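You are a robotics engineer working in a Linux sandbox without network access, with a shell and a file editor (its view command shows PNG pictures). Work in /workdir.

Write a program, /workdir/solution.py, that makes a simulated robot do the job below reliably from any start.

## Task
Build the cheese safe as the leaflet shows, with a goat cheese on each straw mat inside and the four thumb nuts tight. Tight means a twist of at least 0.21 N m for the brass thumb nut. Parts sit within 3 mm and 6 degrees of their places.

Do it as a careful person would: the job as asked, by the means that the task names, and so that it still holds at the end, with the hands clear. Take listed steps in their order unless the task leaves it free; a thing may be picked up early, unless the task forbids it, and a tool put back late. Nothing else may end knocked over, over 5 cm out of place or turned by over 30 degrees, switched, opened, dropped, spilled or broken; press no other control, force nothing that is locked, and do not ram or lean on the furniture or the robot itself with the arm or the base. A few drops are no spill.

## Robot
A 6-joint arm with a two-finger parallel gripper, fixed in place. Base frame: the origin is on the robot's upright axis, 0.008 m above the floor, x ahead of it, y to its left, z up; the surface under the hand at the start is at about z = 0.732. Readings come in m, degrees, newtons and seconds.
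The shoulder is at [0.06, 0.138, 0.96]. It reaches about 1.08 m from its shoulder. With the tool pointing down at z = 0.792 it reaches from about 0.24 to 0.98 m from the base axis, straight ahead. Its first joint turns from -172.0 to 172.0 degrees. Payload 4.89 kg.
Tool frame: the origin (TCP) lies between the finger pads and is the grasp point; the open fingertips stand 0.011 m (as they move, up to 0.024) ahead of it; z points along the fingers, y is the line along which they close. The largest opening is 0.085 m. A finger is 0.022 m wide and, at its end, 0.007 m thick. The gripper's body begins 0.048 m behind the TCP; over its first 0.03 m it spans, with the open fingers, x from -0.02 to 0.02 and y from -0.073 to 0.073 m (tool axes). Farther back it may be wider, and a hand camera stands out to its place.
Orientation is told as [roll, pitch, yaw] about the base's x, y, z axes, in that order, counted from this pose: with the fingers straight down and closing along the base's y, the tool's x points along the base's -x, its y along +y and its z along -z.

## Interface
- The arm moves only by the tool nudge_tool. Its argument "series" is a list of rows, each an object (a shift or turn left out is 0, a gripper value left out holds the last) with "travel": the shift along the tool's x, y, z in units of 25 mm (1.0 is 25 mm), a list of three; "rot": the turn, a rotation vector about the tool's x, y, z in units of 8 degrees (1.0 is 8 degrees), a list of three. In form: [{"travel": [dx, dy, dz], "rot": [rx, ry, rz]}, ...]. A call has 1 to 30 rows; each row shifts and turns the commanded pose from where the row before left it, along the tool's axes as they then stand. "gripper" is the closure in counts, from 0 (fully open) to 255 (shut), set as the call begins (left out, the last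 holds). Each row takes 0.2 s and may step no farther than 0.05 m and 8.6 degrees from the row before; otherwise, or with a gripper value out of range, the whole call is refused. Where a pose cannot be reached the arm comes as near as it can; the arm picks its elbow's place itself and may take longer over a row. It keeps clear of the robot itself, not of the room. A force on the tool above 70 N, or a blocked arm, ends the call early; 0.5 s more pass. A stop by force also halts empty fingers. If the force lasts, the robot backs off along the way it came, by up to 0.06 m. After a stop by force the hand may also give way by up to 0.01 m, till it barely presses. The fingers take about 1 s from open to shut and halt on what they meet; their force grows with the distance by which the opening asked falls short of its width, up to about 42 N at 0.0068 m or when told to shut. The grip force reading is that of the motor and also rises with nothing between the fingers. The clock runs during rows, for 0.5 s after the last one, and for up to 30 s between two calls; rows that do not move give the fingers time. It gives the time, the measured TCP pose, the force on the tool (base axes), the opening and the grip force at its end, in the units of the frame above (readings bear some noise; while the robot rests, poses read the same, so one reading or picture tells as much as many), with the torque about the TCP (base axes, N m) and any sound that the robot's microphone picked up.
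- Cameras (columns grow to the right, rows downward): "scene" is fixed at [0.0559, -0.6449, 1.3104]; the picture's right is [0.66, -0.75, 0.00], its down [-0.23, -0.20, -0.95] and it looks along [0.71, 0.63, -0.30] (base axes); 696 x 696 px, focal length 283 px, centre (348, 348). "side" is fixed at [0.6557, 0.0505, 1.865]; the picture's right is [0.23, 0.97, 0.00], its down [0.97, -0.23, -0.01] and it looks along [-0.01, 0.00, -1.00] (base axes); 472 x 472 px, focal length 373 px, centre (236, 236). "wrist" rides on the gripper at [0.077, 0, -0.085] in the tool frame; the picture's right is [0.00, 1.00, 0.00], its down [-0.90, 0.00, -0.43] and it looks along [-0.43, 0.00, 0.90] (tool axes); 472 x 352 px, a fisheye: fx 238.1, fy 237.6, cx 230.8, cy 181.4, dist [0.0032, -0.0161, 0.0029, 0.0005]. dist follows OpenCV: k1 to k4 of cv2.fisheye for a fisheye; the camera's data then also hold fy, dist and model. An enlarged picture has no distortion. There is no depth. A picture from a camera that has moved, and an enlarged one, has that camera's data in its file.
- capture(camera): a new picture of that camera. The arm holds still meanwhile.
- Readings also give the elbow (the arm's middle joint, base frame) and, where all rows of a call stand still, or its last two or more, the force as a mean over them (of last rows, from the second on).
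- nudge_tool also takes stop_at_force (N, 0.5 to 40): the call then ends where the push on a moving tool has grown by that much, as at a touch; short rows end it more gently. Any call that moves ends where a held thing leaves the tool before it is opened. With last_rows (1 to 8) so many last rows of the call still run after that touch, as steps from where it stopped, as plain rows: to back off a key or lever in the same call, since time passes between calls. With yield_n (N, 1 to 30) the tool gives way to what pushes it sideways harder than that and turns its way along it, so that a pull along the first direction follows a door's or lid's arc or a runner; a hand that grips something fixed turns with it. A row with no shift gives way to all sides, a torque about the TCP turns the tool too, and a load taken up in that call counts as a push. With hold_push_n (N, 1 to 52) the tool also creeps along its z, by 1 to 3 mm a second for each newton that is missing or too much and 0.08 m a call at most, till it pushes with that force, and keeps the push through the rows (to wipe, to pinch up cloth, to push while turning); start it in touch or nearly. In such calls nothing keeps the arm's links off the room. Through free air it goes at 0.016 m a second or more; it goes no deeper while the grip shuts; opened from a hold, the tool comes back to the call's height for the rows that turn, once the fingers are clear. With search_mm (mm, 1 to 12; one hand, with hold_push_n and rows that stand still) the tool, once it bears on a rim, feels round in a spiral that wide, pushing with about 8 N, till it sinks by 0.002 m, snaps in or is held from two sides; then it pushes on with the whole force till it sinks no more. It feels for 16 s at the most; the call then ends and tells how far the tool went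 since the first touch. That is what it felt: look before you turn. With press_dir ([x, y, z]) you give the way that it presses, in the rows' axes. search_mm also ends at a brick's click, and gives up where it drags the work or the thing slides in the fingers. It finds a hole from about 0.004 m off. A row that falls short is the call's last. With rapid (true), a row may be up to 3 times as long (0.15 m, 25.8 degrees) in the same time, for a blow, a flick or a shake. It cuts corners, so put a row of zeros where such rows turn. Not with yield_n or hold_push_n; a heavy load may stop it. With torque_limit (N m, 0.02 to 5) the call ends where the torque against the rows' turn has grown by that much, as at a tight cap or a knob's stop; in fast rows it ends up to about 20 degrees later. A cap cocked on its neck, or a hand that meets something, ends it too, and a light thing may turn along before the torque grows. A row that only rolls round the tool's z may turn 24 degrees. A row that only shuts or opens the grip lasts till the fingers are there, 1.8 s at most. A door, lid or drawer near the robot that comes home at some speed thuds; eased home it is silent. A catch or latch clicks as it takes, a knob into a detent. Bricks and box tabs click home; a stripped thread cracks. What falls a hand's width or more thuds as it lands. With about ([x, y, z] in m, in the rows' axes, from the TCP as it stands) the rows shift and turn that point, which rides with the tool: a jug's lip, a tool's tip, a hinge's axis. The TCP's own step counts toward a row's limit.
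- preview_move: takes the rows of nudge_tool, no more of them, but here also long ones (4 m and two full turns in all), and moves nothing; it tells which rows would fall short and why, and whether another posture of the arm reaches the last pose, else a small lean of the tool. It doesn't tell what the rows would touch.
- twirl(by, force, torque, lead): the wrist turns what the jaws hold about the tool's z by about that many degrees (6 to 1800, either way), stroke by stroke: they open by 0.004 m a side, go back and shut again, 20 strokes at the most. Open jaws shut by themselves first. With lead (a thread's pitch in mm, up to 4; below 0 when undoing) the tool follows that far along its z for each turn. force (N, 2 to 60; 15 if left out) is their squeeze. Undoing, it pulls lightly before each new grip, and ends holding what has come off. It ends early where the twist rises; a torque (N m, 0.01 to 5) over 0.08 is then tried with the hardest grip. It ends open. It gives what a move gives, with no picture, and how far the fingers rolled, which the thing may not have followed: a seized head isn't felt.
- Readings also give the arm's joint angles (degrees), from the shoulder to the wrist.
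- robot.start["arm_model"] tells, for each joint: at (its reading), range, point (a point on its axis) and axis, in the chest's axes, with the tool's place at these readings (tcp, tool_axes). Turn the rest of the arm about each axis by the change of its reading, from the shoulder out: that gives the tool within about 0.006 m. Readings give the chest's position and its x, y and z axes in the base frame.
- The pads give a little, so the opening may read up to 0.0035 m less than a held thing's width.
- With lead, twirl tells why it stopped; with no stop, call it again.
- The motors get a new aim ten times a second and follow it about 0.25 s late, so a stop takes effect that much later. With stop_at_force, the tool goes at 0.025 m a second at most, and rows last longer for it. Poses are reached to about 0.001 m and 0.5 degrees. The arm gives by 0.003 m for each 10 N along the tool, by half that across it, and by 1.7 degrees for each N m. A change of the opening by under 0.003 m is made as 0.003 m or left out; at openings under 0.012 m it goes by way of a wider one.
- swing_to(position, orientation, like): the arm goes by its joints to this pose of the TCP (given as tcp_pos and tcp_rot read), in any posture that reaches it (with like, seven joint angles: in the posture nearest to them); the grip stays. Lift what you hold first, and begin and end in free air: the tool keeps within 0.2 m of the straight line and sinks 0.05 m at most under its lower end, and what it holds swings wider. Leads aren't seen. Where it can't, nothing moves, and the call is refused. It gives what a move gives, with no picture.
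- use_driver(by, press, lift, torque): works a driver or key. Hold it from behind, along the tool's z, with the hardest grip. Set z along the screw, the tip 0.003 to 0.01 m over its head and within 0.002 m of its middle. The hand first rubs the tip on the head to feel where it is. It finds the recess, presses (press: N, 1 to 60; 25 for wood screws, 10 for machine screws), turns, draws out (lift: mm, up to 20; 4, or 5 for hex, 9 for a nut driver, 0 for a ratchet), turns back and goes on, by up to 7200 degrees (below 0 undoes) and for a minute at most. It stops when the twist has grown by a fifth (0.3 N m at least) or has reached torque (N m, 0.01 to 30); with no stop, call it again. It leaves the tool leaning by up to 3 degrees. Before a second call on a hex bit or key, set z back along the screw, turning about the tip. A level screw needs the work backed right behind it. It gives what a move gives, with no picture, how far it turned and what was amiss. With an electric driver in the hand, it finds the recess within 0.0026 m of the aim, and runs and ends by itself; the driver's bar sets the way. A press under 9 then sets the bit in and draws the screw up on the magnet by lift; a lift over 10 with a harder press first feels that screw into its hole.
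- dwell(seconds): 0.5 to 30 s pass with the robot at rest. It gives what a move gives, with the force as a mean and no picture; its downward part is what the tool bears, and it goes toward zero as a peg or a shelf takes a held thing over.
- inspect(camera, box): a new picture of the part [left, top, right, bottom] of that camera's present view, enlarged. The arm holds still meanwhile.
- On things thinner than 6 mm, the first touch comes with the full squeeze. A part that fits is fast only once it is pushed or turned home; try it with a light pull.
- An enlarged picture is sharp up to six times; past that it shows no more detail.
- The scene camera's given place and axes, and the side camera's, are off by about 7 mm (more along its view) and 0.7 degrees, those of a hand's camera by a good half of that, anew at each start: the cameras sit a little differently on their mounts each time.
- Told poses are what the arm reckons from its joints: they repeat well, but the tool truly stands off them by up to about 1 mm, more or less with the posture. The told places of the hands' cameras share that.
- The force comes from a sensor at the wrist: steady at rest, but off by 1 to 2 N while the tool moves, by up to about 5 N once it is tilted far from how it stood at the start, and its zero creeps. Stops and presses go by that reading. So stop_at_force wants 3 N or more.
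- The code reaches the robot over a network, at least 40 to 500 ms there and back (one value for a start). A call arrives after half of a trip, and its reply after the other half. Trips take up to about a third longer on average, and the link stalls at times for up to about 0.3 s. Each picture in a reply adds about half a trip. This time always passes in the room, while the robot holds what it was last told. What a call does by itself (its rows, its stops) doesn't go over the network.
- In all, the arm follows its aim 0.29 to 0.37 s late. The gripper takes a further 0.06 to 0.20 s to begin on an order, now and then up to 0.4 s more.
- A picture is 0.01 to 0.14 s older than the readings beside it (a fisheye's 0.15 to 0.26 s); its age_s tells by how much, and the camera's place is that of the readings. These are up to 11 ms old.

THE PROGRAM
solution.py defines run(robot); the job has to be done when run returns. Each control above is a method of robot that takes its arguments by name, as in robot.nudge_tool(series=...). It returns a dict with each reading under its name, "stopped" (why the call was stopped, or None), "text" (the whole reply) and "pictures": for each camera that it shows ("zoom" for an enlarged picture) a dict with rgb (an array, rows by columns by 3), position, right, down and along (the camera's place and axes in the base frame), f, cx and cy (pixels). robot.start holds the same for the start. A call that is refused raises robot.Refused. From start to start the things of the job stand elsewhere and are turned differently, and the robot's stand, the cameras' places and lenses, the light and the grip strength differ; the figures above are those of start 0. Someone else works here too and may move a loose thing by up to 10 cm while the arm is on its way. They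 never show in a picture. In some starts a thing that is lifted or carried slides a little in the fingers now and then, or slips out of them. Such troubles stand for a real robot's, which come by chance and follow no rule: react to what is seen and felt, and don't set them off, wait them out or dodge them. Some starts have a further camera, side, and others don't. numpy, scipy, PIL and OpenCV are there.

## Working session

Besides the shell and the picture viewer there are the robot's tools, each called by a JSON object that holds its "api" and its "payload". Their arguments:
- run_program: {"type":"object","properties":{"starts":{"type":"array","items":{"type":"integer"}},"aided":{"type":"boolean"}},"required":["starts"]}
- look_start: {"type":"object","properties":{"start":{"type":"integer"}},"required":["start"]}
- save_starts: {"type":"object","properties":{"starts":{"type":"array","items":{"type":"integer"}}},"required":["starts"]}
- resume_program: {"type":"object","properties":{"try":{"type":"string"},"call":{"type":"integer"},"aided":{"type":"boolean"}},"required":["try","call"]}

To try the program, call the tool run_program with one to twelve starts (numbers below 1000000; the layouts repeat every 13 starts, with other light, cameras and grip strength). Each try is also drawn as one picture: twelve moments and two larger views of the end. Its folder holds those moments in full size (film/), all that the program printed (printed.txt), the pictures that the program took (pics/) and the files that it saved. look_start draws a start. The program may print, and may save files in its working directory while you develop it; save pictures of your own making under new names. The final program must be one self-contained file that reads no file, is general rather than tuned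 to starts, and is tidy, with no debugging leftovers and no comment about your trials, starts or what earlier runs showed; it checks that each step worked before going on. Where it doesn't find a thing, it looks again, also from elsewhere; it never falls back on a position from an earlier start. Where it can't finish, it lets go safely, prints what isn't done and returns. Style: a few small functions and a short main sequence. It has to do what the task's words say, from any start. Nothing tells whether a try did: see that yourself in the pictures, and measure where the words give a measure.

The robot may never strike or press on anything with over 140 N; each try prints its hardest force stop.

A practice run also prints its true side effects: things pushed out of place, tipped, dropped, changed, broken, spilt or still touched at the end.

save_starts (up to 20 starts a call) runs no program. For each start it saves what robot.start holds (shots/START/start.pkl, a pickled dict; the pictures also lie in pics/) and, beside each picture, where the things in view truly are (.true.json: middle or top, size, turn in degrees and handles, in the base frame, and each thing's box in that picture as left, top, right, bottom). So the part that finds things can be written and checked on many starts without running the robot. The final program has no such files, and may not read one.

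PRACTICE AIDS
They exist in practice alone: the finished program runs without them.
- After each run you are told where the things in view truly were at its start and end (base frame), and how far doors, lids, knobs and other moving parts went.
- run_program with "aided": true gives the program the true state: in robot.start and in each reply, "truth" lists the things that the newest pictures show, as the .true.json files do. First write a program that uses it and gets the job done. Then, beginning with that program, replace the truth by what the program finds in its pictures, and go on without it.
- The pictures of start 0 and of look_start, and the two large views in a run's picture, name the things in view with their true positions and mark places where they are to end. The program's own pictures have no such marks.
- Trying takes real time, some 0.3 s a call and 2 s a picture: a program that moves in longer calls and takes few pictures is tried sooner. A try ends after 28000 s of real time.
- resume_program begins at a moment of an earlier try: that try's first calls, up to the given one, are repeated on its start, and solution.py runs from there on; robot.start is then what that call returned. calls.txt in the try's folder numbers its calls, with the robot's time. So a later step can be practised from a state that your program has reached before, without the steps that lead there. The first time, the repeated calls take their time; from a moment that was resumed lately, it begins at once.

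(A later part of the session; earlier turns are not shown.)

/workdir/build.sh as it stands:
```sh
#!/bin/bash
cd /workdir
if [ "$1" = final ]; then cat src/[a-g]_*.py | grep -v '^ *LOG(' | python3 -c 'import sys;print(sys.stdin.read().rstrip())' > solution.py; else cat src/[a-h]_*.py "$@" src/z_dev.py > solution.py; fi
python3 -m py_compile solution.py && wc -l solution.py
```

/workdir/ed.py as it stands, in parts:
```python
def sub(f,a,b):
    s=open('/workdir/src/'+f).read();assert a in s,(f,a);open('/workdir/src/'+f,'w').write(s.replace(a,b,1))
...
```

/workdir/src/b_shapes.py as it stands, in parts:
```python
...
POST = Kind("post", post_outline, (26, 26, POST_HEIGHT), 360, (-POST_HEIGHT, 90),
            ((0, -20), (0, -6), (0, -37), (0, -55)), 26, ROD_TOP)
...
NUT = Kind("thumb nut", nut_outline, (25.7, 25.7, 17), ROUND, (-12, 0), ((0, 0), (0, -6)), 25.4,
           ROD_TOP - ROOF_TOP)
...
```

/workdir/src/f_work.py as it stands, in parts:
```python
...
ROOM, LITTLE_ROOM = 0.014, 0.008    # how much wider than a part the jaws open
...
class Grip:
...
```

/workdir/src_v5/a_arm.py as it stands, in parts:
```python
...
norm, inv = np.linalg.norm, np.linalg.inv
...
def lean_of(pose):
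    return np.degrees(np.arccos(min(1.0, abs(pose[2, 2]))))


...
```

```bash
cd /workdir && cat src/f_work.py
```

```text
# ---------------------------------------------------------------- choosing a grip

ROOM, LITTLE_ROOM = 0.014, 0.008    # how much wider than a part the jaws open


@dataclass
class Grip:
    tool: np.ndarray        # where the tool takes the part
    in_hand: np.ndarray     # the part's pose in the tool's frame
    width: float
    room: float
    cost: float
    levered: np.ndarray = None      # where the tool is once it has levered a panel up


def twins(kind, pose):
    """The poses that a part can be turned to about its z without a change."""
    return [pose @ frame(yaw=turn) for turn in range(0, 360, kind.symmetry)]


def holds(kind, mm, for_seat):
    """The tool's poses in the frame of a part that it grips, each with its lean."""
    most = {NUT: 0, POST: 30}.get(kind, 45) if for_seat else 90
    for (x, z), lean, yaw in product(kind.pinches[:1] if for_seat else kind.pinches,
                                     range(-most, most + 1, 5 if for_seat else 15),
                                     range(0, 360, 90 if kind is POST else 360)):
        yield (frame(yaw=yaw) @ FINGERS_DOWN @ frame(x * mm, 0, -z * mm, pitch=lean)
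               @ frame(z=0.011 - fingertip(kind.width * mm))), abs(lean)


def upright_grips(part, mm, for_seat):
    """Grips for a part as it is laid out. A panel can rock a little in its slot."""
    kind, foot = part.kind, frame(z=-part.kind.size[2] * mm)
    for pose, (hold, lean) in product(twins(kind, part.pose), holds(kind, mm, for_seat)):
        for rock in (0, -1.5, 1.5, -3, 3) if kind in PANELS else (0,):
            yield Grip(pose @ foot @ frame(roll=rock) @ inv(foot) @ hold, inv(hold),
                       kind.width * mm, ROOM, lean + 4 * abs(rock))


def fallen_grips(part, mm, for_seat):
    """Grips for a part that lies anyhow: from either end, and less deep near the ground."""
    kind, pose = part.kind, part.pose
    if kind in PANELS and not for_seat:
        yield from edge_grips(part, mm)
        return
    flips = either_end(kind, mm)[:1 if for_seat and kind is NUT else 2]
    shorts = (0, 4, 7) if for_seat or kind.symmetry == ROUND else (0, 4, 9, 15)
    if kind.symmetry == ROUND:
        pose = pose @ frame(yaw=np.degrees(np.arctan2(pose[2, 1], pose[2, 0])))
    for twin, flip, (hold, lean), short in product(twins(kind, pose), flips,
                                                   holds(kind, mm, for_seat), shorts):
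        tool = twin @ flip @ hold @ frame(z=-short / 1000)
        upended = kind is POST and flip[2, 2] < 0
        for own in (twin,) if kind is NUT else (twin @ flip, twin)[:1 + upended]:
            yield Grip(tool, inv(tool) @ own, kind.width * mm, LITTLE_ROOM,
                       (lean + lean_of(tool)) / 2 + 3 * short + 300 * (upended and own is not twin))


def edge_grips(part, mm):
    """Grips for a fallen panel by an edge or a corner. The hand may slant against it: then one
    finger reaches under the edge, and the shutting jaws lever the panel up about its far end."""
    length, thickness, height = np.array(part.kind.size) * mm
    rims = [FINGERS_DOWN @ frame(side * (length / 2 - inward), 0, down, pitch=-side * lean)
            for inward, down, lean in ((0.052, 0, 0), (0.02, 0, 0), (0, 0, 45), (0, 0.02, 90),
                                       (0, height / 2, 90)) for side in (1, -1)]
    for twin, flip, rim in product(twins(part.kind, part.pose), either_end(part.kind, mm), rims):
        beside, _, inward = apply(inv(rim), -height / 2 * UP)
        edge = twin @ flip @ rim
        for slant, depth in product((0, 20, -20, 35, -35, 48, -48, 60, -60), (0.008, 0.013, 0.02)):
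            sine, side = np.sin(np.radians(abs(slant))), np.sign(slant) / 2
            width = (thickness + depth * sine) / np.sqrt(1 - sine ** 2)
            tool = (edge @ frame(y=-side * thickness, roll=slant)
                    @ frame(y=side * width, z=depth - fingertip(width)))
            shut = frame(z=depth - fingertip(thickness))
            levered = edge @ frame(z=2 * inward, roll=slant) @ frame(z=-2 * inward) @ shut
            cost = abs(slant) + lean_of(tool) / 2 + 0.5 / depth + 600 * abs(beside) + 1000 * inward
            yield Grip(tool, inv(rim @ shut), width, LITTLE_ROOM, cost - 75, levered)


def awkwardness(bench, ranges, tool, lift, opening):
    """A cost that grows as the hand comes near to things or to the end of its roll, and as the
    wrist sinks behind the parts, where nothing was measured."""
    if tool[2, 2] > 0.05 or not (reachable(tool) and reachable(backed(tool, lift))):
        return np.inf
    centres, radii = arm_balls(tool, opening)
    way = (backed(tool, 1.0) - tool)[:3, 3]
    nearest = np.min([ranges(centres + back * way) for back in (0, 0.025, 0.05)], axis=0)
    gaps = (np.r_[nearest, [bench.table_ranges(centres)]] - radii).min(1)
    if gaps[-1] < -0.002:
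        return np.inf
    crowding = (30 * np.exp(-np.maximum(gaps, -0.02) / 0.006) + 500 * (gaps < 0.0005)).sum()
    behind = (centres[-3:] - bench.base[:3, 3]) @ [1, 0, -1] - 0.05
    return crowding + 2000 * max(0.0, *behind) + (posture(tool)[1] / 100) ** 2


def clears_palm(kind, grip, mm):
    balls = hand_balls(grip.width)
    palm = balls[balls[:, 3] > 0.015]
    return (ranger([Part(kind, grip.in_hand)], mm)(palm[:, :3]) > palm[:, 3] + 0.003).all()


def choose_grip(bench, part, grips, goals, lift, limit):
    """The handiest of some grips and goals (poses with costs) for a part, after their cost."""
    best, ranges = (limit, None, None), bench.ranges(but=part)
    for grip in grips:
        grip.cost += awkwardness(bench, ranges, grip.tool, 0.03, grip.width + grip.room)
        grip.cost += 60 * sum(norm(turn_between(tool, grip.tool)) < 20
                              for tool in bench.failed_grips if gap(tool, grip.tool) < 0.01)
    grips = [grip for grip in grips if grip.cost < limit and clears_palm(part.kind, grip, bench.mm)]
    for grip, (goal, cost) in product(sorted(grips, key=lambda grip: grip.cost)[:250], goals):
        if grip.cost + cost < best[0]:
            tool = goal @ inv(grip.in_hand)
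            cost += grip.cost + awkwardness(bench, ranges, tool, lift, grip.width + ROOM)
            best = min(best, (cost, grip, goal), key=lambda choice: choice[0])
    return best


def free_places(bench, part, lying=False):
    """Poses (with costs) for a part on the bare table, amid the places where parts were."""
    size, ranges, places = np.array(part.kind.size) * bench.mm, bench.ranges(but=part), []
    body = np.array(list(product(np.linspace(-0.5, 0.5, 5), repeat=3))) * size
    corners = np.vstack([home.corners(bench.mm) for home in bench.laid_out])
    rim = ConvexHull(corners[:, :2]).equations
    pairs = product([home.pose for home in bench.laid_out], repeat=2)
    spots = [frame(*(a + b)[:2, 3] / 2, bench.table(), yaw=yaw_of(a))
             for a, b in sorted(pairs, key=lambda pair: -gap(*pair))]
    spots = {tuple(spot[:2, 3] // 0.07): spot for spot in spots}.values()
    attitudes = [frame(pitch=90) @ frame(yaw=90 * k) for k in range(4)] if lying else [np.eye(4)]
    for spot, yaw, attitude in product(spots, range(0, 360, 30), attitudes):
        middle = spot @ frame(z=abs(attitude[2, :3]) @ size / 2, yaw=yaw) @ attitude
        points = apply(middle, body)
        room = min(ranges(points).min(), 0.04 - (points[:, :2] @ rim[:, :2].T + rim[:, 2]).max())
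        if room > 0.01:
            cost = (5 if lying else 1) / room + 100 * abs(norm(spot[:2, 3]) - 0.6)
            places.append((middle @ frame(z=size[2] / 2), cost + 30 * level_gap(spot, part.pose)))
    return sorted(places, key=lambda place: place[1])[:200]


def grips_for(bench, part, for_seat):
    """While a panel stands between the fingers, each finger has to keep to its face."""
    grips = (fallen_grips if part.astray else upright_grips)(part, bench.mm, for_seat)
    return [grip for grip in grips
            if not bench.held or grip.tool[:3, 1] @ bench.arm.pose[:3, 1] > 0.98]


def plan_grip(bench, part, seat):
    """A grip for a part, and where to put it down for a new grip if it cannot go to its seat.
    Only after vain tries may the hand brush against something."""
    kind, limit = part.kind, min(700 + 350 * bench.tries(part), 1400)
    seated = [(pose, 0.0) for pose in twins(kind, bench.on_base(*seat.place))
              if not (kind is ROOF and bench.on_the_work(part))]
    cost, grip, _ = choose_grip(bench, part, grips_for(bench, part, True), seated,
                                kind.entry * bench.mm + 0.02, limit)
    best = cost, grip, None
    for lying, detour in ((False, 120), (True, 260)):
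        if best[0] > detour and not (lying and kind is ROOF):
            goals = [(pose, cost + detour) for pose, cost in free_places(bench, part, lying)]
            choice = choose_grip(bench, part, grips_for(bench, part, False), goals, 0.03, best[0])
            best = choice if choice[1] else best
    if best[1] is None:
        raise OutOfReach(f"the {kind.name} cannot be gripped as it lies")
    LOG(' plan', '%.0f' % best[0], _f(best[1].tool), _f(best[1].in_hand), '%.0f' % (1e3 * best[1].width), best[2] is not None and _f(best[2]))
    return best[1:]


# ---------------------------------------------------------------- a panel that lies flat

DRAG_OPENING = 0.04
UPRIGHT_REACH = 0.98    # beyond this, the hand has to lean


def cheapest_way(toll, start):
    """The cheapest way through a grid to its first row: its cost past the outset, and its cells."""
    to_go, cells = np.full(toll.shape, np.inf), [start]
    to_go[0] = 5 * toll[0]
    for _ in range(3 * sum(toll.shape)):
        to_go = np.minimum(to_go, ndimage.minimum_filter(to_go, 3) + toll)
    while len(set(cells)) == len(cells):
        near = np.add(cells[-1], list(product((0, -1, 1), repeat=toll.ndim)))
        cells.append(min(map(tuple, near.clip(0, np.add(toll.shape, -1))), key=to_go.item))
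    return to_go[cells[:3][-1]], cells[:-1]


def crowding(bench, part, points, radii):
    """How much a group of balls crowds other things, at each of its places. Loose nuts may be
    pushed aside. The leaflet stands somewhere behind the base."""
    things = [thing for thing in bench.obstacles() if thing is not part]
    behind = frame(*bench.base[:3, 3], yaw=yaw_of(bench.rim)) @ frame(x=0.37, z=0.25)
    things.append(Part(LEAFLET, behind))
    weights = [{NUT: 10, LEAFLET: 20, ROOF: 200}.get(thing.kind, 1000) for thing in things]
    ranges = ranger(things, bench.mm)(points.reshape(-1, 3)).reshape(-1, *points.shape[:-1])
    return np.tensordot(weights, np.exp((radii - ranges).clip(max=0) / 0.004).sum(-1), 1)


def way_to_rim(bench, part, tool):
    """The cost and the level motions of a panel's way, under the hand, to the table's edge."""
    middle = part.middle(bench.mm)
    (x, y, _), (depth, side, _) = apply(inv(bench.rim), [middle, bench.base[:3, 3]])
    grid = np.r_[0.022:depth + 0.3:0.02], side + np.r_[-0.5:0.5:0.02], np.r_[-60:61:10]
    spots = np.dstack(np.meshgrid(*grid[:2], middle[2] - bench.table(), indexing="ij"))
    spots = apply(bench.rim, spots)
    face = np.mgrid[-0.5:0.5:9j, :1, -1:0:7j].reshape(3, -1).T * part.kind.size * bench.mm
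    centres, radii = arm_balls(tool, DRAG_OPENING)
    centres = np.r_[centres[radii > 0.015], apply(part.pose, face)] - middle
    radii, reach = np.r_[radii[radii > 0.015], 0 * face[:, 0]], norm(spots[..., :2], axis=2)
    lean = unit(spots * [1, 1, 0]) * (reach[..., None] - UPRIGHT_REACH).clip(0) / HAND_LENGTH
    places = spots[:, :, None] - lean[:, :, None] * centres[:, 2:]
    toll = np.dstack([crowding(bench, part, places + apply(frame(yaw=turn), centres), radii)
                      + 1 + abs(turn) / 200 + ((reach - 0.7) / 0.3) ** 16 for turn in grid[2]])
    toll[0] += 250 * (reach[0, :, None] - 0.6) ** 2
    cost, cells = cheapest_way(toll, tuple(np.argmin(abs(a - b)) for a, b in zip(grid, (x, y, 0))))
    return cost, [frame(*spots[i, j], yaw=grid[2][k]) @ frame(*-middle) for i, j, k in cells]


def drag_to_rim(bench, part):
    """Draws a flat panel a stretch toward the table's edge, over which it can be gripped."""
    arm, tip = bench.arm, part.middle(bench.mm) + 0.003 * UP
    if bench.rim is None:
        bench.find_rim()
    tools = [tool_pose(tip + fingertip(DRAG_OPENING) * UP, roll=roll) for roll in (0, 80, -80)]
    cost, way, tool = min([(*way_to_rim(bench, part, tool), tool) for tool in tools],
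                          key=lambda plan: plan[0])
    if cost > 40000:
        raise DeadEnd(f"the {part.kind.name} lies flat and is hemmed in")
    way = way[:3] if tip[2] > bench.table() + 0.012 else way[:np.clip(len(way) - 4, 8, 12)]
    LOG(' drag', _f(tool), [_f(m @ frame(*tip)) for m in way[::-6]])
    arm.jaws(DRAG_OPENING)
    bench.go_to(within_reach(raised(tool, 0.03), tip + 0.03 * UP))
    if arm.lower(0.04, 0.001, 4):
        raise Trouble(f"the {part.kind.name} is not where it seemed")
    for motion in way:
        pose = within_reach(motion @ tool, apply(motion, tip))
        arm.move(raised(pose, arm.pose[2, 3] - pose[2, 3]), step=0.006, **arm.pressing(6))
    LOG(' dragged', _f(arm.pose), arm.force, TRUE(part.kind, arm.pose))
    part.pose = way[-1] @ part.pose
    let_go(bench)


# ---------------------------------------------------------------- taking and putting down

def look_again(bench, part, from_above):
    """Measures an upright part just before the grip. If it looks wrong, it counts as astray."""
    kind, camera = part.kind, bench.camera
    views = [from_above, camera.snap(part.pose[:3, 3], 0.6 * kind.size[0] * bench.mm + 0.015)]
    pose, _ = camera.fit(views, kind.outline, part.pose, ANYHOW if kind in PANELS else LEVEL)
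    pose, quality = camera.fit(views[1:], kind.outline, pose, SHIFTED, 2)
    LOG(' take', kind.name, _f(pose), _f(inv(part.pose) @ pose), '%.2f' % quality, TRUE(kind, pose))
    if quality < 0.78:
        part.astray = quality > 0.4 or bench.tries(part) > 0
        raise Trouble(f"the {kind.name} is not as it seemed")
    return frame(*pose[:3, 3], yaw=yaw_of(pose)) if lean_of(pose) < 5 else pose


def take(bench, part, grip):
    arm, kind, tool = bench.arm, part.kind, grip.tool
    from_above = bench.camera.snap(part.pose[:3, 3], 0.6 * kind.size[0] * bench.mm + 0.015)
    arm.jaws(grip.width + grip.room)
    bench.go_to(within_reach(backed(tool, 0.04)))
    if not part.astray:
        tool = look_again(bench, part, from_above) @ inv(part.pose) @ tool
    bench.failed_grips.append(tool)
    free = (arm.move(backed(tool, 0.03))
            and arm.move(tool, step=0.002 if part.astray else 0.005, stop_at_force=6))
    LOG(' down', free, _f(inv(tool) @ arm.pose), arm.force)
    if not free and gap(arm.pose, tool) > 0.003:
        raise Trouble(f"the fingers met something beside the {kind.name}")
    shut_on(bench, part, grip, tool)
    bench.failed_grips.pop()
    bench.loose.remove(part)
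    if grip.levered is not None:
        arm.move(grip.levered, step=0.005, stop_at_force=15)
        LOG(' levered', arm.opening, arm.force, TRUE(kind, arm.pose))


def shut_on(bench, part, grip, tool):
    arm, kind = bench.arm, part.kind
    arm.jaws(grip.width - 0.0025 if kind is CHEESE else 0.0)
    LOG(' shut', arm.opening, '%.4f' % grip.width, _R.last['gripper_force'], arm.force)
    if not kind.width * bench.mm - 0.004 < arm.opening < grip.width + 0.004:
        raise Dropped(f"the fingers missed the {kind.name}")
    missed_by = frame(*(inv(arm.pose) @ tool)[:3, 3] * [1, 0, 1])
    bench.held = Part(kind, missed_by @ grip.in_hand, part.astray)


def slide_to(bench, part, grip):
    """Changes the grip on a panel without leaving it, for it does not stand by itself."""
    arm = bench.arm
    shift, turn = (inv(arm.pose) @ grip.tool)[:3, 3], np.radians(turn_between(arm.pose, grip.tool))
    arm.jaws(grip.width + grip.room)
    arm.move(*[arm.pose @ twist(k / 3 * shift, k / 3 * turn) for k in (1, 2, 3)], step=0.005)
    shut_on(bench, part, grip, grip.tool)


def fetch(bench, part, seat):
    """Takes a part. One that lies badly is first set on the table for a better grip.
    Tells whether it is in the hand, ready for its seat."""
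    try:
        grip, stopover = plan_grip(bench, part, seat)
        take(bench, part, grip)
    except Trouble as trouble:
        bench.awkward.append(Part(part.kind, part.pose))
        if isinstance(trouble, OutOfReach) and part.kind in PANELS and abs(part.pose[2, 1]) > 0.9:
            drag_to_rim(bench, part)
        raise
    for _ in range(4):
        if stopover is None:
            return True
        part = set_down(bench, stopover)
        if part.kind not in PANELS:
            bench.loose.append(part)
            let_go(bench)
            return False
        grip, stopover = plan_grip(bench, part, seat)
        slide_to(bench, part, grip)
    raise Trouble(f"no good grip on the {part.kind.name} was found")


def carry(bench, pose):
    """Lifts the held part gently and brings it to a pose."""
    bench.arm.move(raised(bench.arm.pose, 0.025), step=0.008)
    bench.go_to(within_reach(pose @ inv(bench.held.pose)))


def let_go(bench):
    arm = bench.arm
    bench.held = None
    arm.jaws(min(arm.opening + 0.012, MAX_OPENING))
    arm.move(within_reach(backed(arm.pose, 0.04)), step=0.01)


def set_down(bench, goal):
    """Lowers the held part until it touches the ground at a pose. Gives it as it stands then."""
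    arm = bench.arm
    carry(bench, raised(goal, 0.045))
    bench.measure_held()
    arm.move(raised(goal, 0.025) @ inv(bench.held.pose))
    arm.lower(0.035, 0.001, 3.5)
    LOG('  put', WHERE(bench, goal))
    return Part(bench.held.kind, arm.pose @ bench.held.pose, astray=True)


# ---------------------------------------------------------------- seating parts

NUT_TORQUES = 0.3, 0.3, 0.3, 0.29, 0.27, 0.26, 0.25, 0.25, 0.24, 0.24    # N m; a weak grip slips


def sight_seat(bench, seat):
    """Measures where a part has to go: a panel goes by the grooves as its posts really stand."""
    bench.track_base(seat.corners)
    goal, grooves = bench.on_base(*seat.place), []
    if seat.kind not in PANELS:
        return goal
    for corner in reversed(seat.corners):
        post, _ = bench.sight(POST, bench.on_base(*POST_SEATS[corner].place))
        both = apply(post, np.eye(3)[:2] * 10 * bench.mm)
        grooves.append(min(apply(inv(goal), both), key=norm))
    (x, y, _), (dx, dy, _) = np.mean(grooves, 0), grooves[0] - grooves[1]
    LOG('  grooves %.2f %.2f %.2f span %.2f' % (x * 1e3, y * 1e3, np.degrees(dy / dx), dx / bench.mm))
    return goal @ frame(x, y, yaw=np.degrees(dy / dx))


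def height_over(bench, goal):
    """How far the held part's foot is above where it would be at a pose."""
    foot = [0, 0, -bench.held.kind.size[2] * bench.mm]
    return (apply(bench.arm.pose @ bench.held.pose, foot) - apply(goal, foot))[2]


def over_seat(bench, goal):
    """Where the held part is measured. A panel's foot has to stand out from the grooves below."""
    kind = bench.held.kind
    return raised(goal, kind.entry * bench.mm + (0.1 if kind in PANELS else 0.033))


def line_up(bench, goal):
    """Measures the held part, and brings its foot just over the way into its place."""
    arm, held, entry = bench.arm, bench.held, bench.held.kind.entry * bench.mm
    if not bench.measure_held():
        raise Trouble(f"the {held.kind.name} is not seen in the hand")
    arm.move(raised(goal, entry + 0.01) @ inv(held.pose))
    for height in (0.008, 0.005):
        arm.edge_toward(raised(goal, entry + height) @ inv(held.pose), held.foot(bench.mm))
    LOG('  line', WHERE(bench, goal))


def thread_on(bench, goal, height):
    """Lowers the held part over its rods to a height. Where it catches, it feels for the way."""
    for slack in (0.0012, 0.002, 0.003, 0.003, 0.003):
        bench.arm.lower(height_over(bench, goal) - height + 0.006, 0.002, 8)
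        LOG('  lower', WHERE(bench, goal))
        if height_over(bench, goal) < height + slack:
            return
        bench.arm.nudge([{}], search_mm=3, **bench.arm.pressing(8))
        LOG('  search', WHERE(bench, goal))
    raise Trouble(f"the {bench.held.kind.name} does not go over its rod")


def seat_post(bench, goal):
    """Tips the post's foot inward to pass the brass angle, then outward against it."""
    arm = bench.arm
    thread_on(bench, goal, 0.018)
    top, grip = (inv(goal) @ arm.pose @ bench.held.pose)[:3, 3], inv(bench.held.pose)
    for yaw, tip in ((0, 0.75), (1.5, 0.9), (-1.5, 0.9), (0, 1.3), (3, 1.1), (-3, 1.1), (0, 0.4)):
        arm.move(goal @ frame(*top, roll=tip, pitch=-tip, yaw=yaw) @ grip)
        LOG('  in', WHERE(bench, goal))
        arm.lower(height_over(bench, goal) + 0.004, 0.001, 9)
        LOG('  lower', WHERE(bench, goal))
        if height_over(bench, goal) < 0.003:
            standing = raised(arm.pose @ bench.held.pose, 0.001)
            arm.move(standing @ frame(roll=-2 * tip, pitch=2 * tip) @ grip)
            LOG('  out', WHERE(bench, goal))
            return
    raise Trouble("the post does not pass its brass angle")


def seat_panel(bench, goal):
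    """Tries the panel lightly on the grooves, a little beside each time, and slides it down."""
    arm, entry = bench.arm, POST_HEIGHT * bench.mm
    for attempt in range(1, 16):
        arm.lower(0.014, 0.0005, 3.5)
        LOG('  probe', attempt, WHERE(bench, goal))
        if height_over(bench, goal) < entry - 0.006:
            arm.lower(height_over(bench, goal) + 0.008, 0.002, 9)
            LOG('  lower', WHERE(bench, goal))
            if height_over(bench, goal) < 0.008:
                return
        arm.move(raised(arm.pose, entry + 0.015 - height_over(bench, goal)), step=0.005)
        arm.move(within_reach(over_seat(bench, goal) @ inv(bench.held.pose)))
        beside = apply(frame(yaw=137.5 * attempt), [0.0003 * np.sqrt(attempt), 0, 0])
        line_up(bench, goal @ frame(*beside))
    raise Trouble(f"the {bench.held.kind.name} does not go into its grooves")


def seat_part(bench, goal):
    """Carries the held part to its seat and lowers it until it rests there."""
    arm, kind, entry = bench.arm, bench.held.kind, bench.held.kind.entry * bench.mm
    goal = min(twins(kind, goal), key=lambda pose: awkwardness(
        bench, bench.ranges(), pose @ inv(bench.held.pose), entry, arm.opening + 0.01))
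    carry(bench, over_seat(bench, goal))
    line_up(bench, goal)
    if kind is CHEESE:
        arm.lower(0.01, 0.001, 3.5)
        LOG('  lower', WHERE(bench, goal))
    elif kind is POST:
        seat_post(bench, goal)
    elif kind in PANELS:
        seat_panel(bench, goal)
    else:
        thread_on(bench, goal, entry - 0.003 if kind is NUT else 0.0)


def tighten(bench):
    """Runs the nut down its thread until the wrist feels the torque."""
    arm, (x, y) = bench.arm, bench.arm.pose[:2, 3]
    bench.held = None
    for torque in NUT_TORQUES:
        stop = arm.twirl(torque)
        LOG(' twirl', torque, _R.last["text"].split('\n')[12:], _f(arm.pose), TRUE(NUT, arm.pose))
        if stop:
            return "torque asked for" in stop
        if lean_of(arm.pose) > 1.5:
            arm.move(tool_pose([x, y, arm.pose[2, 3]], roll=posture(arm.pose)[1]))
    return False


def check_seated(bench, seat):
    """Looks whether a part sits in its place. If not, it counts as loose again."""
    goal = bench.on_base(*seat.place)
    pose, quality = bench.sight(seat.kind, goal)
    beside, above = {CHEESE: (0.0022, 0.005), ROOF: (0.008, 0.0025), NUT: (0.008, 0.002),
                     POST: (0.008, 0.0045)}.get(seat.kind, (0.006, 0.01))
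    part = Part(seat.kind, pose, astray=True)
    if (quality < 0.65 or level_gap(pose, goal) > beside
            or part.top(bench.mm) - Part(seat.kind, goal).top(bench.mm) > above):
        bench.done.remove(seat)
        bench.loose.append(part)
        raise Trouble(f"a {seat.kind.name} does not sit in its place")


def fill(bench, seat):
    """Fits a part in a seat or, if it lies badly for that, puts it down in a better way."""
    kind, in_the_way = seat.kind, {part.kind for part in bench.loose if bench.on_the_work(part)}
    while bench.unchecked and kind is not NUT and not in_the_way:
        check_seated(bench, bench.unchecked.pop())
    goal = bench.on_base(*seat.place) if in_the_way & {ROOF, NUT} else sight_seat(bench, seat)
    part = bench.find(kind)
    if not fetch(bench, part, seat):
        return
    if not (kind is NUT and level_gap(part.pose, goal) < 0.005):
        seat_part(bench, goal)
    if kind is NUT and not tighten(bench):
        bench.loose.append(Part(NUT, goal, astray=True))
        raise Trouble("a thumb nut did not get tight")
    let_go(bench)
    bench.done.append(seat)
    check_seated(bench, seat)


def empty_slots(bench):
    return [(pose, 100 * norm(pose[:2, 3])) for home in bench.laid_out if home.kind in PANELS
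            and all(level_gap(home.pose, part.pose) > 0.025 for part in bench.loose)
            for pose in twins(home.kind, home.pose)]


def put_aside(bench):
    """Draws the held part out of wherever it is, and stands it on the table or in a slot."""
    arm, held, ranges = bench.arm, bench.held, bench.ranges()
    lift = max(0.0, bench.free_height([arm.pose]) - arm.pose[2, 3])
    arm.move(within_reach(raised(arm.pose, lift)), step=0.005)
    slots = empty_slots(bench) if held.kind in PANELS else []
    places = slots or free_places(bench, Part(held.kind, arm.pose @ held.pose))
    if not places:
        raise Trouble(f"there is no room for the {held.kind.name} on the table")
    goal, _ = min(places, key=lambda place: place[1] + awkwardness(
        bench, ranges, place[0] @ inv(held.pose), 0.03, arm.opening + ROOM))
    set_down(bench, goal)
    if slots:
        thread_on(bench, goal, 0.003)
    bench.loose.append(Part(held.kind, goal, astray=True))
    let_go(bench)


def touch_down(bench):
    """Lowers the held part onto whatever is under it."""
    bench.arm.lower(bench.arm.pose[2, 3] - bench.table(), 0.002, 4)


def attempt(step, *arguments):
    """Runs a step. Gives the trouble that it met, if there may be a way round it."""
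    try:
        step(*arguments)
    except DeadEnd:
        raise
    except Trouble as trouble:
        print(f"Trying again: {trouble}.")
        LOG('TROUBLE', trouble, _R.at)
        return trouble
    return None


def recover(bench, trouble):
    """Empties the hand after a trouble, and looks for what has fallen."""
    for step in (put_aside, put_aside, put_aside, touch_down):
        if bench.held and not isinstance(trouble, Dropped):
            trouble = attempt(step, bench)
    fallen, tool = bench.held, bench.arm.pose
    attempt(let_go, bench)
    if fallen:
        bench.unchecked = [seat for seat in bench.done if seat.kind is CHEESE]
        attempt(bench.search, fallen.kind, apply(tool, fallen.foot(bench.mm)))


def build(bench):
    """Fills the seats in the leaflet's order."""
    tried = []
    while seat := next((seat for seat in SEATS if seat not in bench.done), None):
        if tried.count(seat) == 16:
            raise Trouble(f"the {seat.kind.name} could not be fitted")
        tried.append(seat)
        if trouble := attempt(fill, bench, seat):
            recover(bench, trouble)


def run(robot):
    bench = Bench(Arm(robot))
    try:
        bench.measure_base()
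        bench.survey([SLATE, CHEESE, POST, *PANELS, ROOF, NUT])
        build(bench)
    except Trouble as trouble:
        print(f"Giving up: {trouble}.")
        attempt(let_go, bench)
    missing = [seat.kind.name for seat in SEATS if seat not in bench.done]
    print(f"Not fitted: {', '.join(missing)}." if missing else "The cheese safe is built.")
```

```bash
cd /workdir && python3 - <<'EOF'
from ed import *
sub('src/f_work.py','''        upended = kind is POST and flip[2, 2] < 0
        for own in (twin,) if kind is NUT else (twin @ flip, twin)[:1 + upended]:
            yield Grip(tool, inv(tool) @ own, kind.width * mm, LITTLE_ROOM,
                       (lean + lean_of(tool)) / 2 + 3 * short + 300 * (upended and own is not twin))
''','''        cost = (lean + lean_of(tool)) / 2 + 3 * short
        if kind in (NUT, POST):
            yield Grip(tool, inv(tool) @ twin, kind.width * mm, LITTLE_ROOM, cost)
            cost += 300
        if kind is not NUT:
            yield Grip(tool, inv(tool) @ twin @ flip, kind.width * mm, LITTLE_ROOM, cost)
''')
sub('src/f_work.py','''    """Grips for a part that lies anyhow: from either end, and less deep near the ground."""''','''    """Grips for a part that lies anyhow: from either end, and less deep near the ground.
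    A nut is never fitted upside down, and a post only as a last resort."""''')
EOF
cat src/x_slip.py src/x_cfg.py; cat src/z_dev.py; cat src/h_all.py
```

```text
# practice only: lets a part go at a random moment of a carry to its seat
_rng=None;_carry=carry;_count={}
def carry(bench,pose):
    global _rng
    arm=bench.arm;robot=arm.robot
    _rng=_rng or np.random.default_rng(int(robot.start['pictures']['wrist']['rgb'].sum())+_SEED)
    if _sys._getframe(1).f_code.co_name!='seat_part': return _carry(bench,pose)
    n=_count[len(bench.done)]=_count.get(len(bench.done),-1)+1
    if _rng.random()>_P.get(bench.held.kind.name,0)-n: return _carry(bench,pose)
    arm.move(raised(arm.pose, 0.025), step=0.008)
    goal=within_reach(pose @ inv(bench.held.pose));h=bench.free_height(way_between(arm.pose, goal, 12))
    way=[arm.pose]+[within_reach(raised(p, max(0.0, h - p[2, 3]))) for p in (arm.pose, goal)]+[goal]
    rows=[row for a, b in zip(way, way[1:]) for row in rows_between(a, b, 0.04) + [{}]]+[{}]
    k=int(_rng.integers(3,min(len(rows)-1,30)))
    arm.note(robot.nudge_tool(series=rows[:k]))
    arm.note(robot.nudge_tool(series=rows[k:k+2],gripper=int(255*(1-(arm.opening+0.008)/MAX_OPENING))))
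    LOG('PRACTICE DROP',bench.held.kind.name,k,len(rows))
    raise Dropped('practice')
_SEED=1;_P={'short panel':.75,'long panel':.75,'roof':1,'thumb nut':1.3}


import pickle as _pk, time as _time, traceback as _tb
_TN={'cheese':'round goat cheese','post':'grooved post','short panel':'short mesh panel','long panel':'long mesh panel','roof':'cheese safe roof','thumb nut':'brass thumb nut','base':'cheese safe base'}
_R=None;_L=None
def LOG(*a):
    print('%d/%.0f'%(_R.n,_R.t),*a,file=_L,flush=True)
def TRUE(kind,pose):
    T=[t for t in (_R.truth or []) if t['name']==_TN.get(kind.name)]
    if not T: return ''
    t=min(T,key=lambda t:norm(pose[:3,3]-t['centre']))
    return 'TRUE %s yaw %s tilt %s z %s'%(t['centre'],t['yaw'],t['tilt'],t['foot_top_z'])
def WHERE(bench,goal):
    arm=bench.arm;k=bench.held.kind;f=frame(z=-k.size[2]*bench.camera.mm)
    return '%s F%s M%s %s'%(_f(inv(goal@f)@arm.pose@bench.held.pose@f),np.round(arm.force@goal[:3,:3],1),np.round(_R.last['moment']@goal[:3,:3],2),TRUE(k,arm.pose@bench.held.pose))
class _Rec:
    def __init__(s,robot):
        s._r=robot;s.start=robot.start;s.Refused=robot.Refused;s.log=[('start',{},s.strip(robot.start))];s.n=0;s.truth=robot.start.get('truth');s.t=0
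    def strip(s,r):
        r=dict(r);r['pictures']={k:{a:b for a,b in v.items() if a!='rgb'} for k,v in r.get('pictures',{}).items()};return r
    def __getattr__(s,name):
        def call(**kw):
            r=getattr(s._r,name)(**kw);s.n+=1
            s.log.append((name,kw,s.strip(r)));s.truth=r.get('truth');s.t=r.get('t',s.t)
            if 'tcp_pos' in r: s.last=r;s.at='(%.1f %.1f %.1f | %.1f %.1f %.1f)'%(*np.array(r['tcp_pos'])*1e3,*r['tcp_rot'])
            if name=='inspect': cv2.imwrite('z%03d.jpg'%s.n,r['pictures']['zoom']['rgb'][...,::-1],[cv2.IMWRITE_JPEG_QUALITY,96,cv2.IMWRITE_JPEG_SAMPLING_FACTOR,cv2.IMWRITE_JPEG_SAMPLING_FACTOR_444])
            extra=[l for l in r['text'].split('\n') if l.split(':')[0] not in('t','tcp_pos','tcp_rot','force','moment','grip_width','gripper_force','joint angles','elbow','chest position','chest axes') and 'of its own' not in l and 'mean' not in l[:30] and 'joints allow' not in l]
            if (extra or r['stopped']) and name!='twirl': LOG('      [%s]'%name,'STOP' if r['stopped'] else '',[e.replace("the force on the tool changed by as much as was asked; the commanded pose now lies on the row's line, as far along as the tool got",'force') for e in extra])
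            return r
        return call
def _f(p):
    e=Rotation.from_matrix(p[:3,:3]).as_euler('xyz',degrees=True)
    return '(%.2f %.2f %.2f | %.2f %.2f %.2f)'%(*(p[:3,3]*1e3),*e)
_run=run
def run(robot):
    global _R,_L
    _R=_Rec(robot);_L=open('dev.txt','w')
    try: _run(_R)
    except Exception: LOG(_tb.format_exc());raise
    finally: _pk.dump(_R.log,open('log.pkl','wb'))
import sys as _sys
_fit=Camera.fit;_FITS=[]
def _fit2(self,views,outline,pose,spread,reach=4.0,axes=None):
    out=_fit(self,views,outline,pose,spread,reach,axes)
    _R.log.append(('fit',dict(who=_sys._getframe(2 if _sys._getframe(1).f_code.co_name=='best_fit' else 1).f_code.co_name,n=_R.n,views=[(v.n,np.packbits(v.clear),v.tool,v.opening) for v in views],outline=getattr(outline,'__name__',None) or (outline.func.__name__,outline.args),pose=pose,spread=spread,reach=reach,axes=axes,out=out,mm=self.mm,mount=self.mount),{}))
    return out
Camera.fit=_fit2
_vi=View.__init__
def _vi2(self,*a):
    _vi(self,*a);self.n=_R.n
View.__init__=_vi2
_plan=plan_grip
def plan_grip(bench,part,seat):
    _R.log.append(('fit',dict(who='plan',n=_R.n,state=_state(bench),part=(part.kind.name,part.pose,part.astray),seat=_ALL.index(seat),mm=bench.mm),{}))
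    t=_time.process_time()
    try: return _plan(bench,part,seat)
    finally:
        if _time.process_time()-t>3: LOG('  planning took %.0f s'%(_time.process_time()-t))
def _state(b):
    P=lambda L:[(p.kind.name,p.pose,p.astray) for p in L]
    return dict(base=b.base,mm=b.mm,mount=b.camera.mount,loose=P(b.loose),laid_out=P(b.laid_out),awkward=P(b.awkward),done=[_ALL.index(s) for s in b.done],failed=list(b.failed_grips))
_fill=fill
def fill(bench,seat):
    _R.log.append(('fit',dict(who='fill',n=_R.n,state=_state(bench),mm=bench.mm),{}));LOG('fill',seat.kind.name,len(bench.done))
    return _fill(bench,seat)
import warnings as _w;_w.simplefilter("ignore")
_ALL=list(SEATS)Traceback (most recent call last):
  File "<stdin>", line 2, in <module>
  File "/workdir/ed.py", line 2, in sub
    s=open('/workdir/src/'+f).read();assert a in s,(f,a);open('/workdir/src/'+f,'w').write(s.replace(a,b,1))
      ~~~~^^^^^^^^^^^^^^^^^^^
FileNotFoundError: [Errno 2] No such file or directory: '/workdir/src/src/f_work.py'
```

```bash
cd /workdir && python3 - <<'EOF'
from ed import *
sub('f_work.py','''        upended = kind is POST and flip[2, 2] < 0
        for own in (twin,) if kind is NUT else (twin @ flip, twin)[:1 + upended]:
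            yield Grip(tool, inv(tool) @ own, kind.width * mm, LITTLE_ROOM,
                       (lean + lean_of(tool)) / 2 + 3 * short + 300 * (upended and own is not twin))
''','''        cost = (lean + lean_of(tool)) / 2 + 3 * short
        if kind in (NUT, POST):
            yield Grip(tool, inv(tool) @ twin, kind.width * mm, LITTLE_ROOM, cost)
            cost += 300
        if kind is not NUT:
            yield Grip(tool, inv(tool) @ twin @ flip, kind.width * mm, LITTLE_ROOM, cost)
''')
sub('f_work.py','''    """Grips for a part that lies anyhow: from either end, and less deep near the ground."""''','''    """Grips for a part that lies anyhow: from either end, and less deep near the ground.
    A nut is never fitted upside down, and a post only as a last resort."""''')
EOF
echo "_SEED=1;_P={'post':.6}" > src/x_cfg.py; ./build.sh src/x_slip.py src/x_cfg.py; ls runs 2>/dev/null | tail -3; ls
```

```text
1841 solution.py
040_start243
040_start244
040_start245
__pycache__
ba0.py
build.sh
drops.py
ed.py
lay.py
lib0.py
meas.py
meas2.py
meas3.py
mkres.py
mont.py
off.py
ov.py
ovc.py
pics
rec.py
rec.sh
runs
shots
show.sh
solution.py
src
src_v1
src_v2
src_v3
src_v4
src_v5
start0
t_ang.py
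t_ang2.py
t_base.py
t_dm.py
t_dn.py
t_ex.py
t_fall.py
t_h2.py
t_h3.py
t_h3b.py
t_h4.py
t_h5.py
t_held.py
t_hit.py
t_knuckle.py
t_lay.py
t_plan.py
t_plan2.py
t_plan3.py
t_post.py
t_q.py
t_q2.py
t_q3.py
t_r.py
t_rod.py
t_s.py
t_s2.py
t_sl.py
t_spot.py
t_way.py
vis0.py
x9.pkl
```

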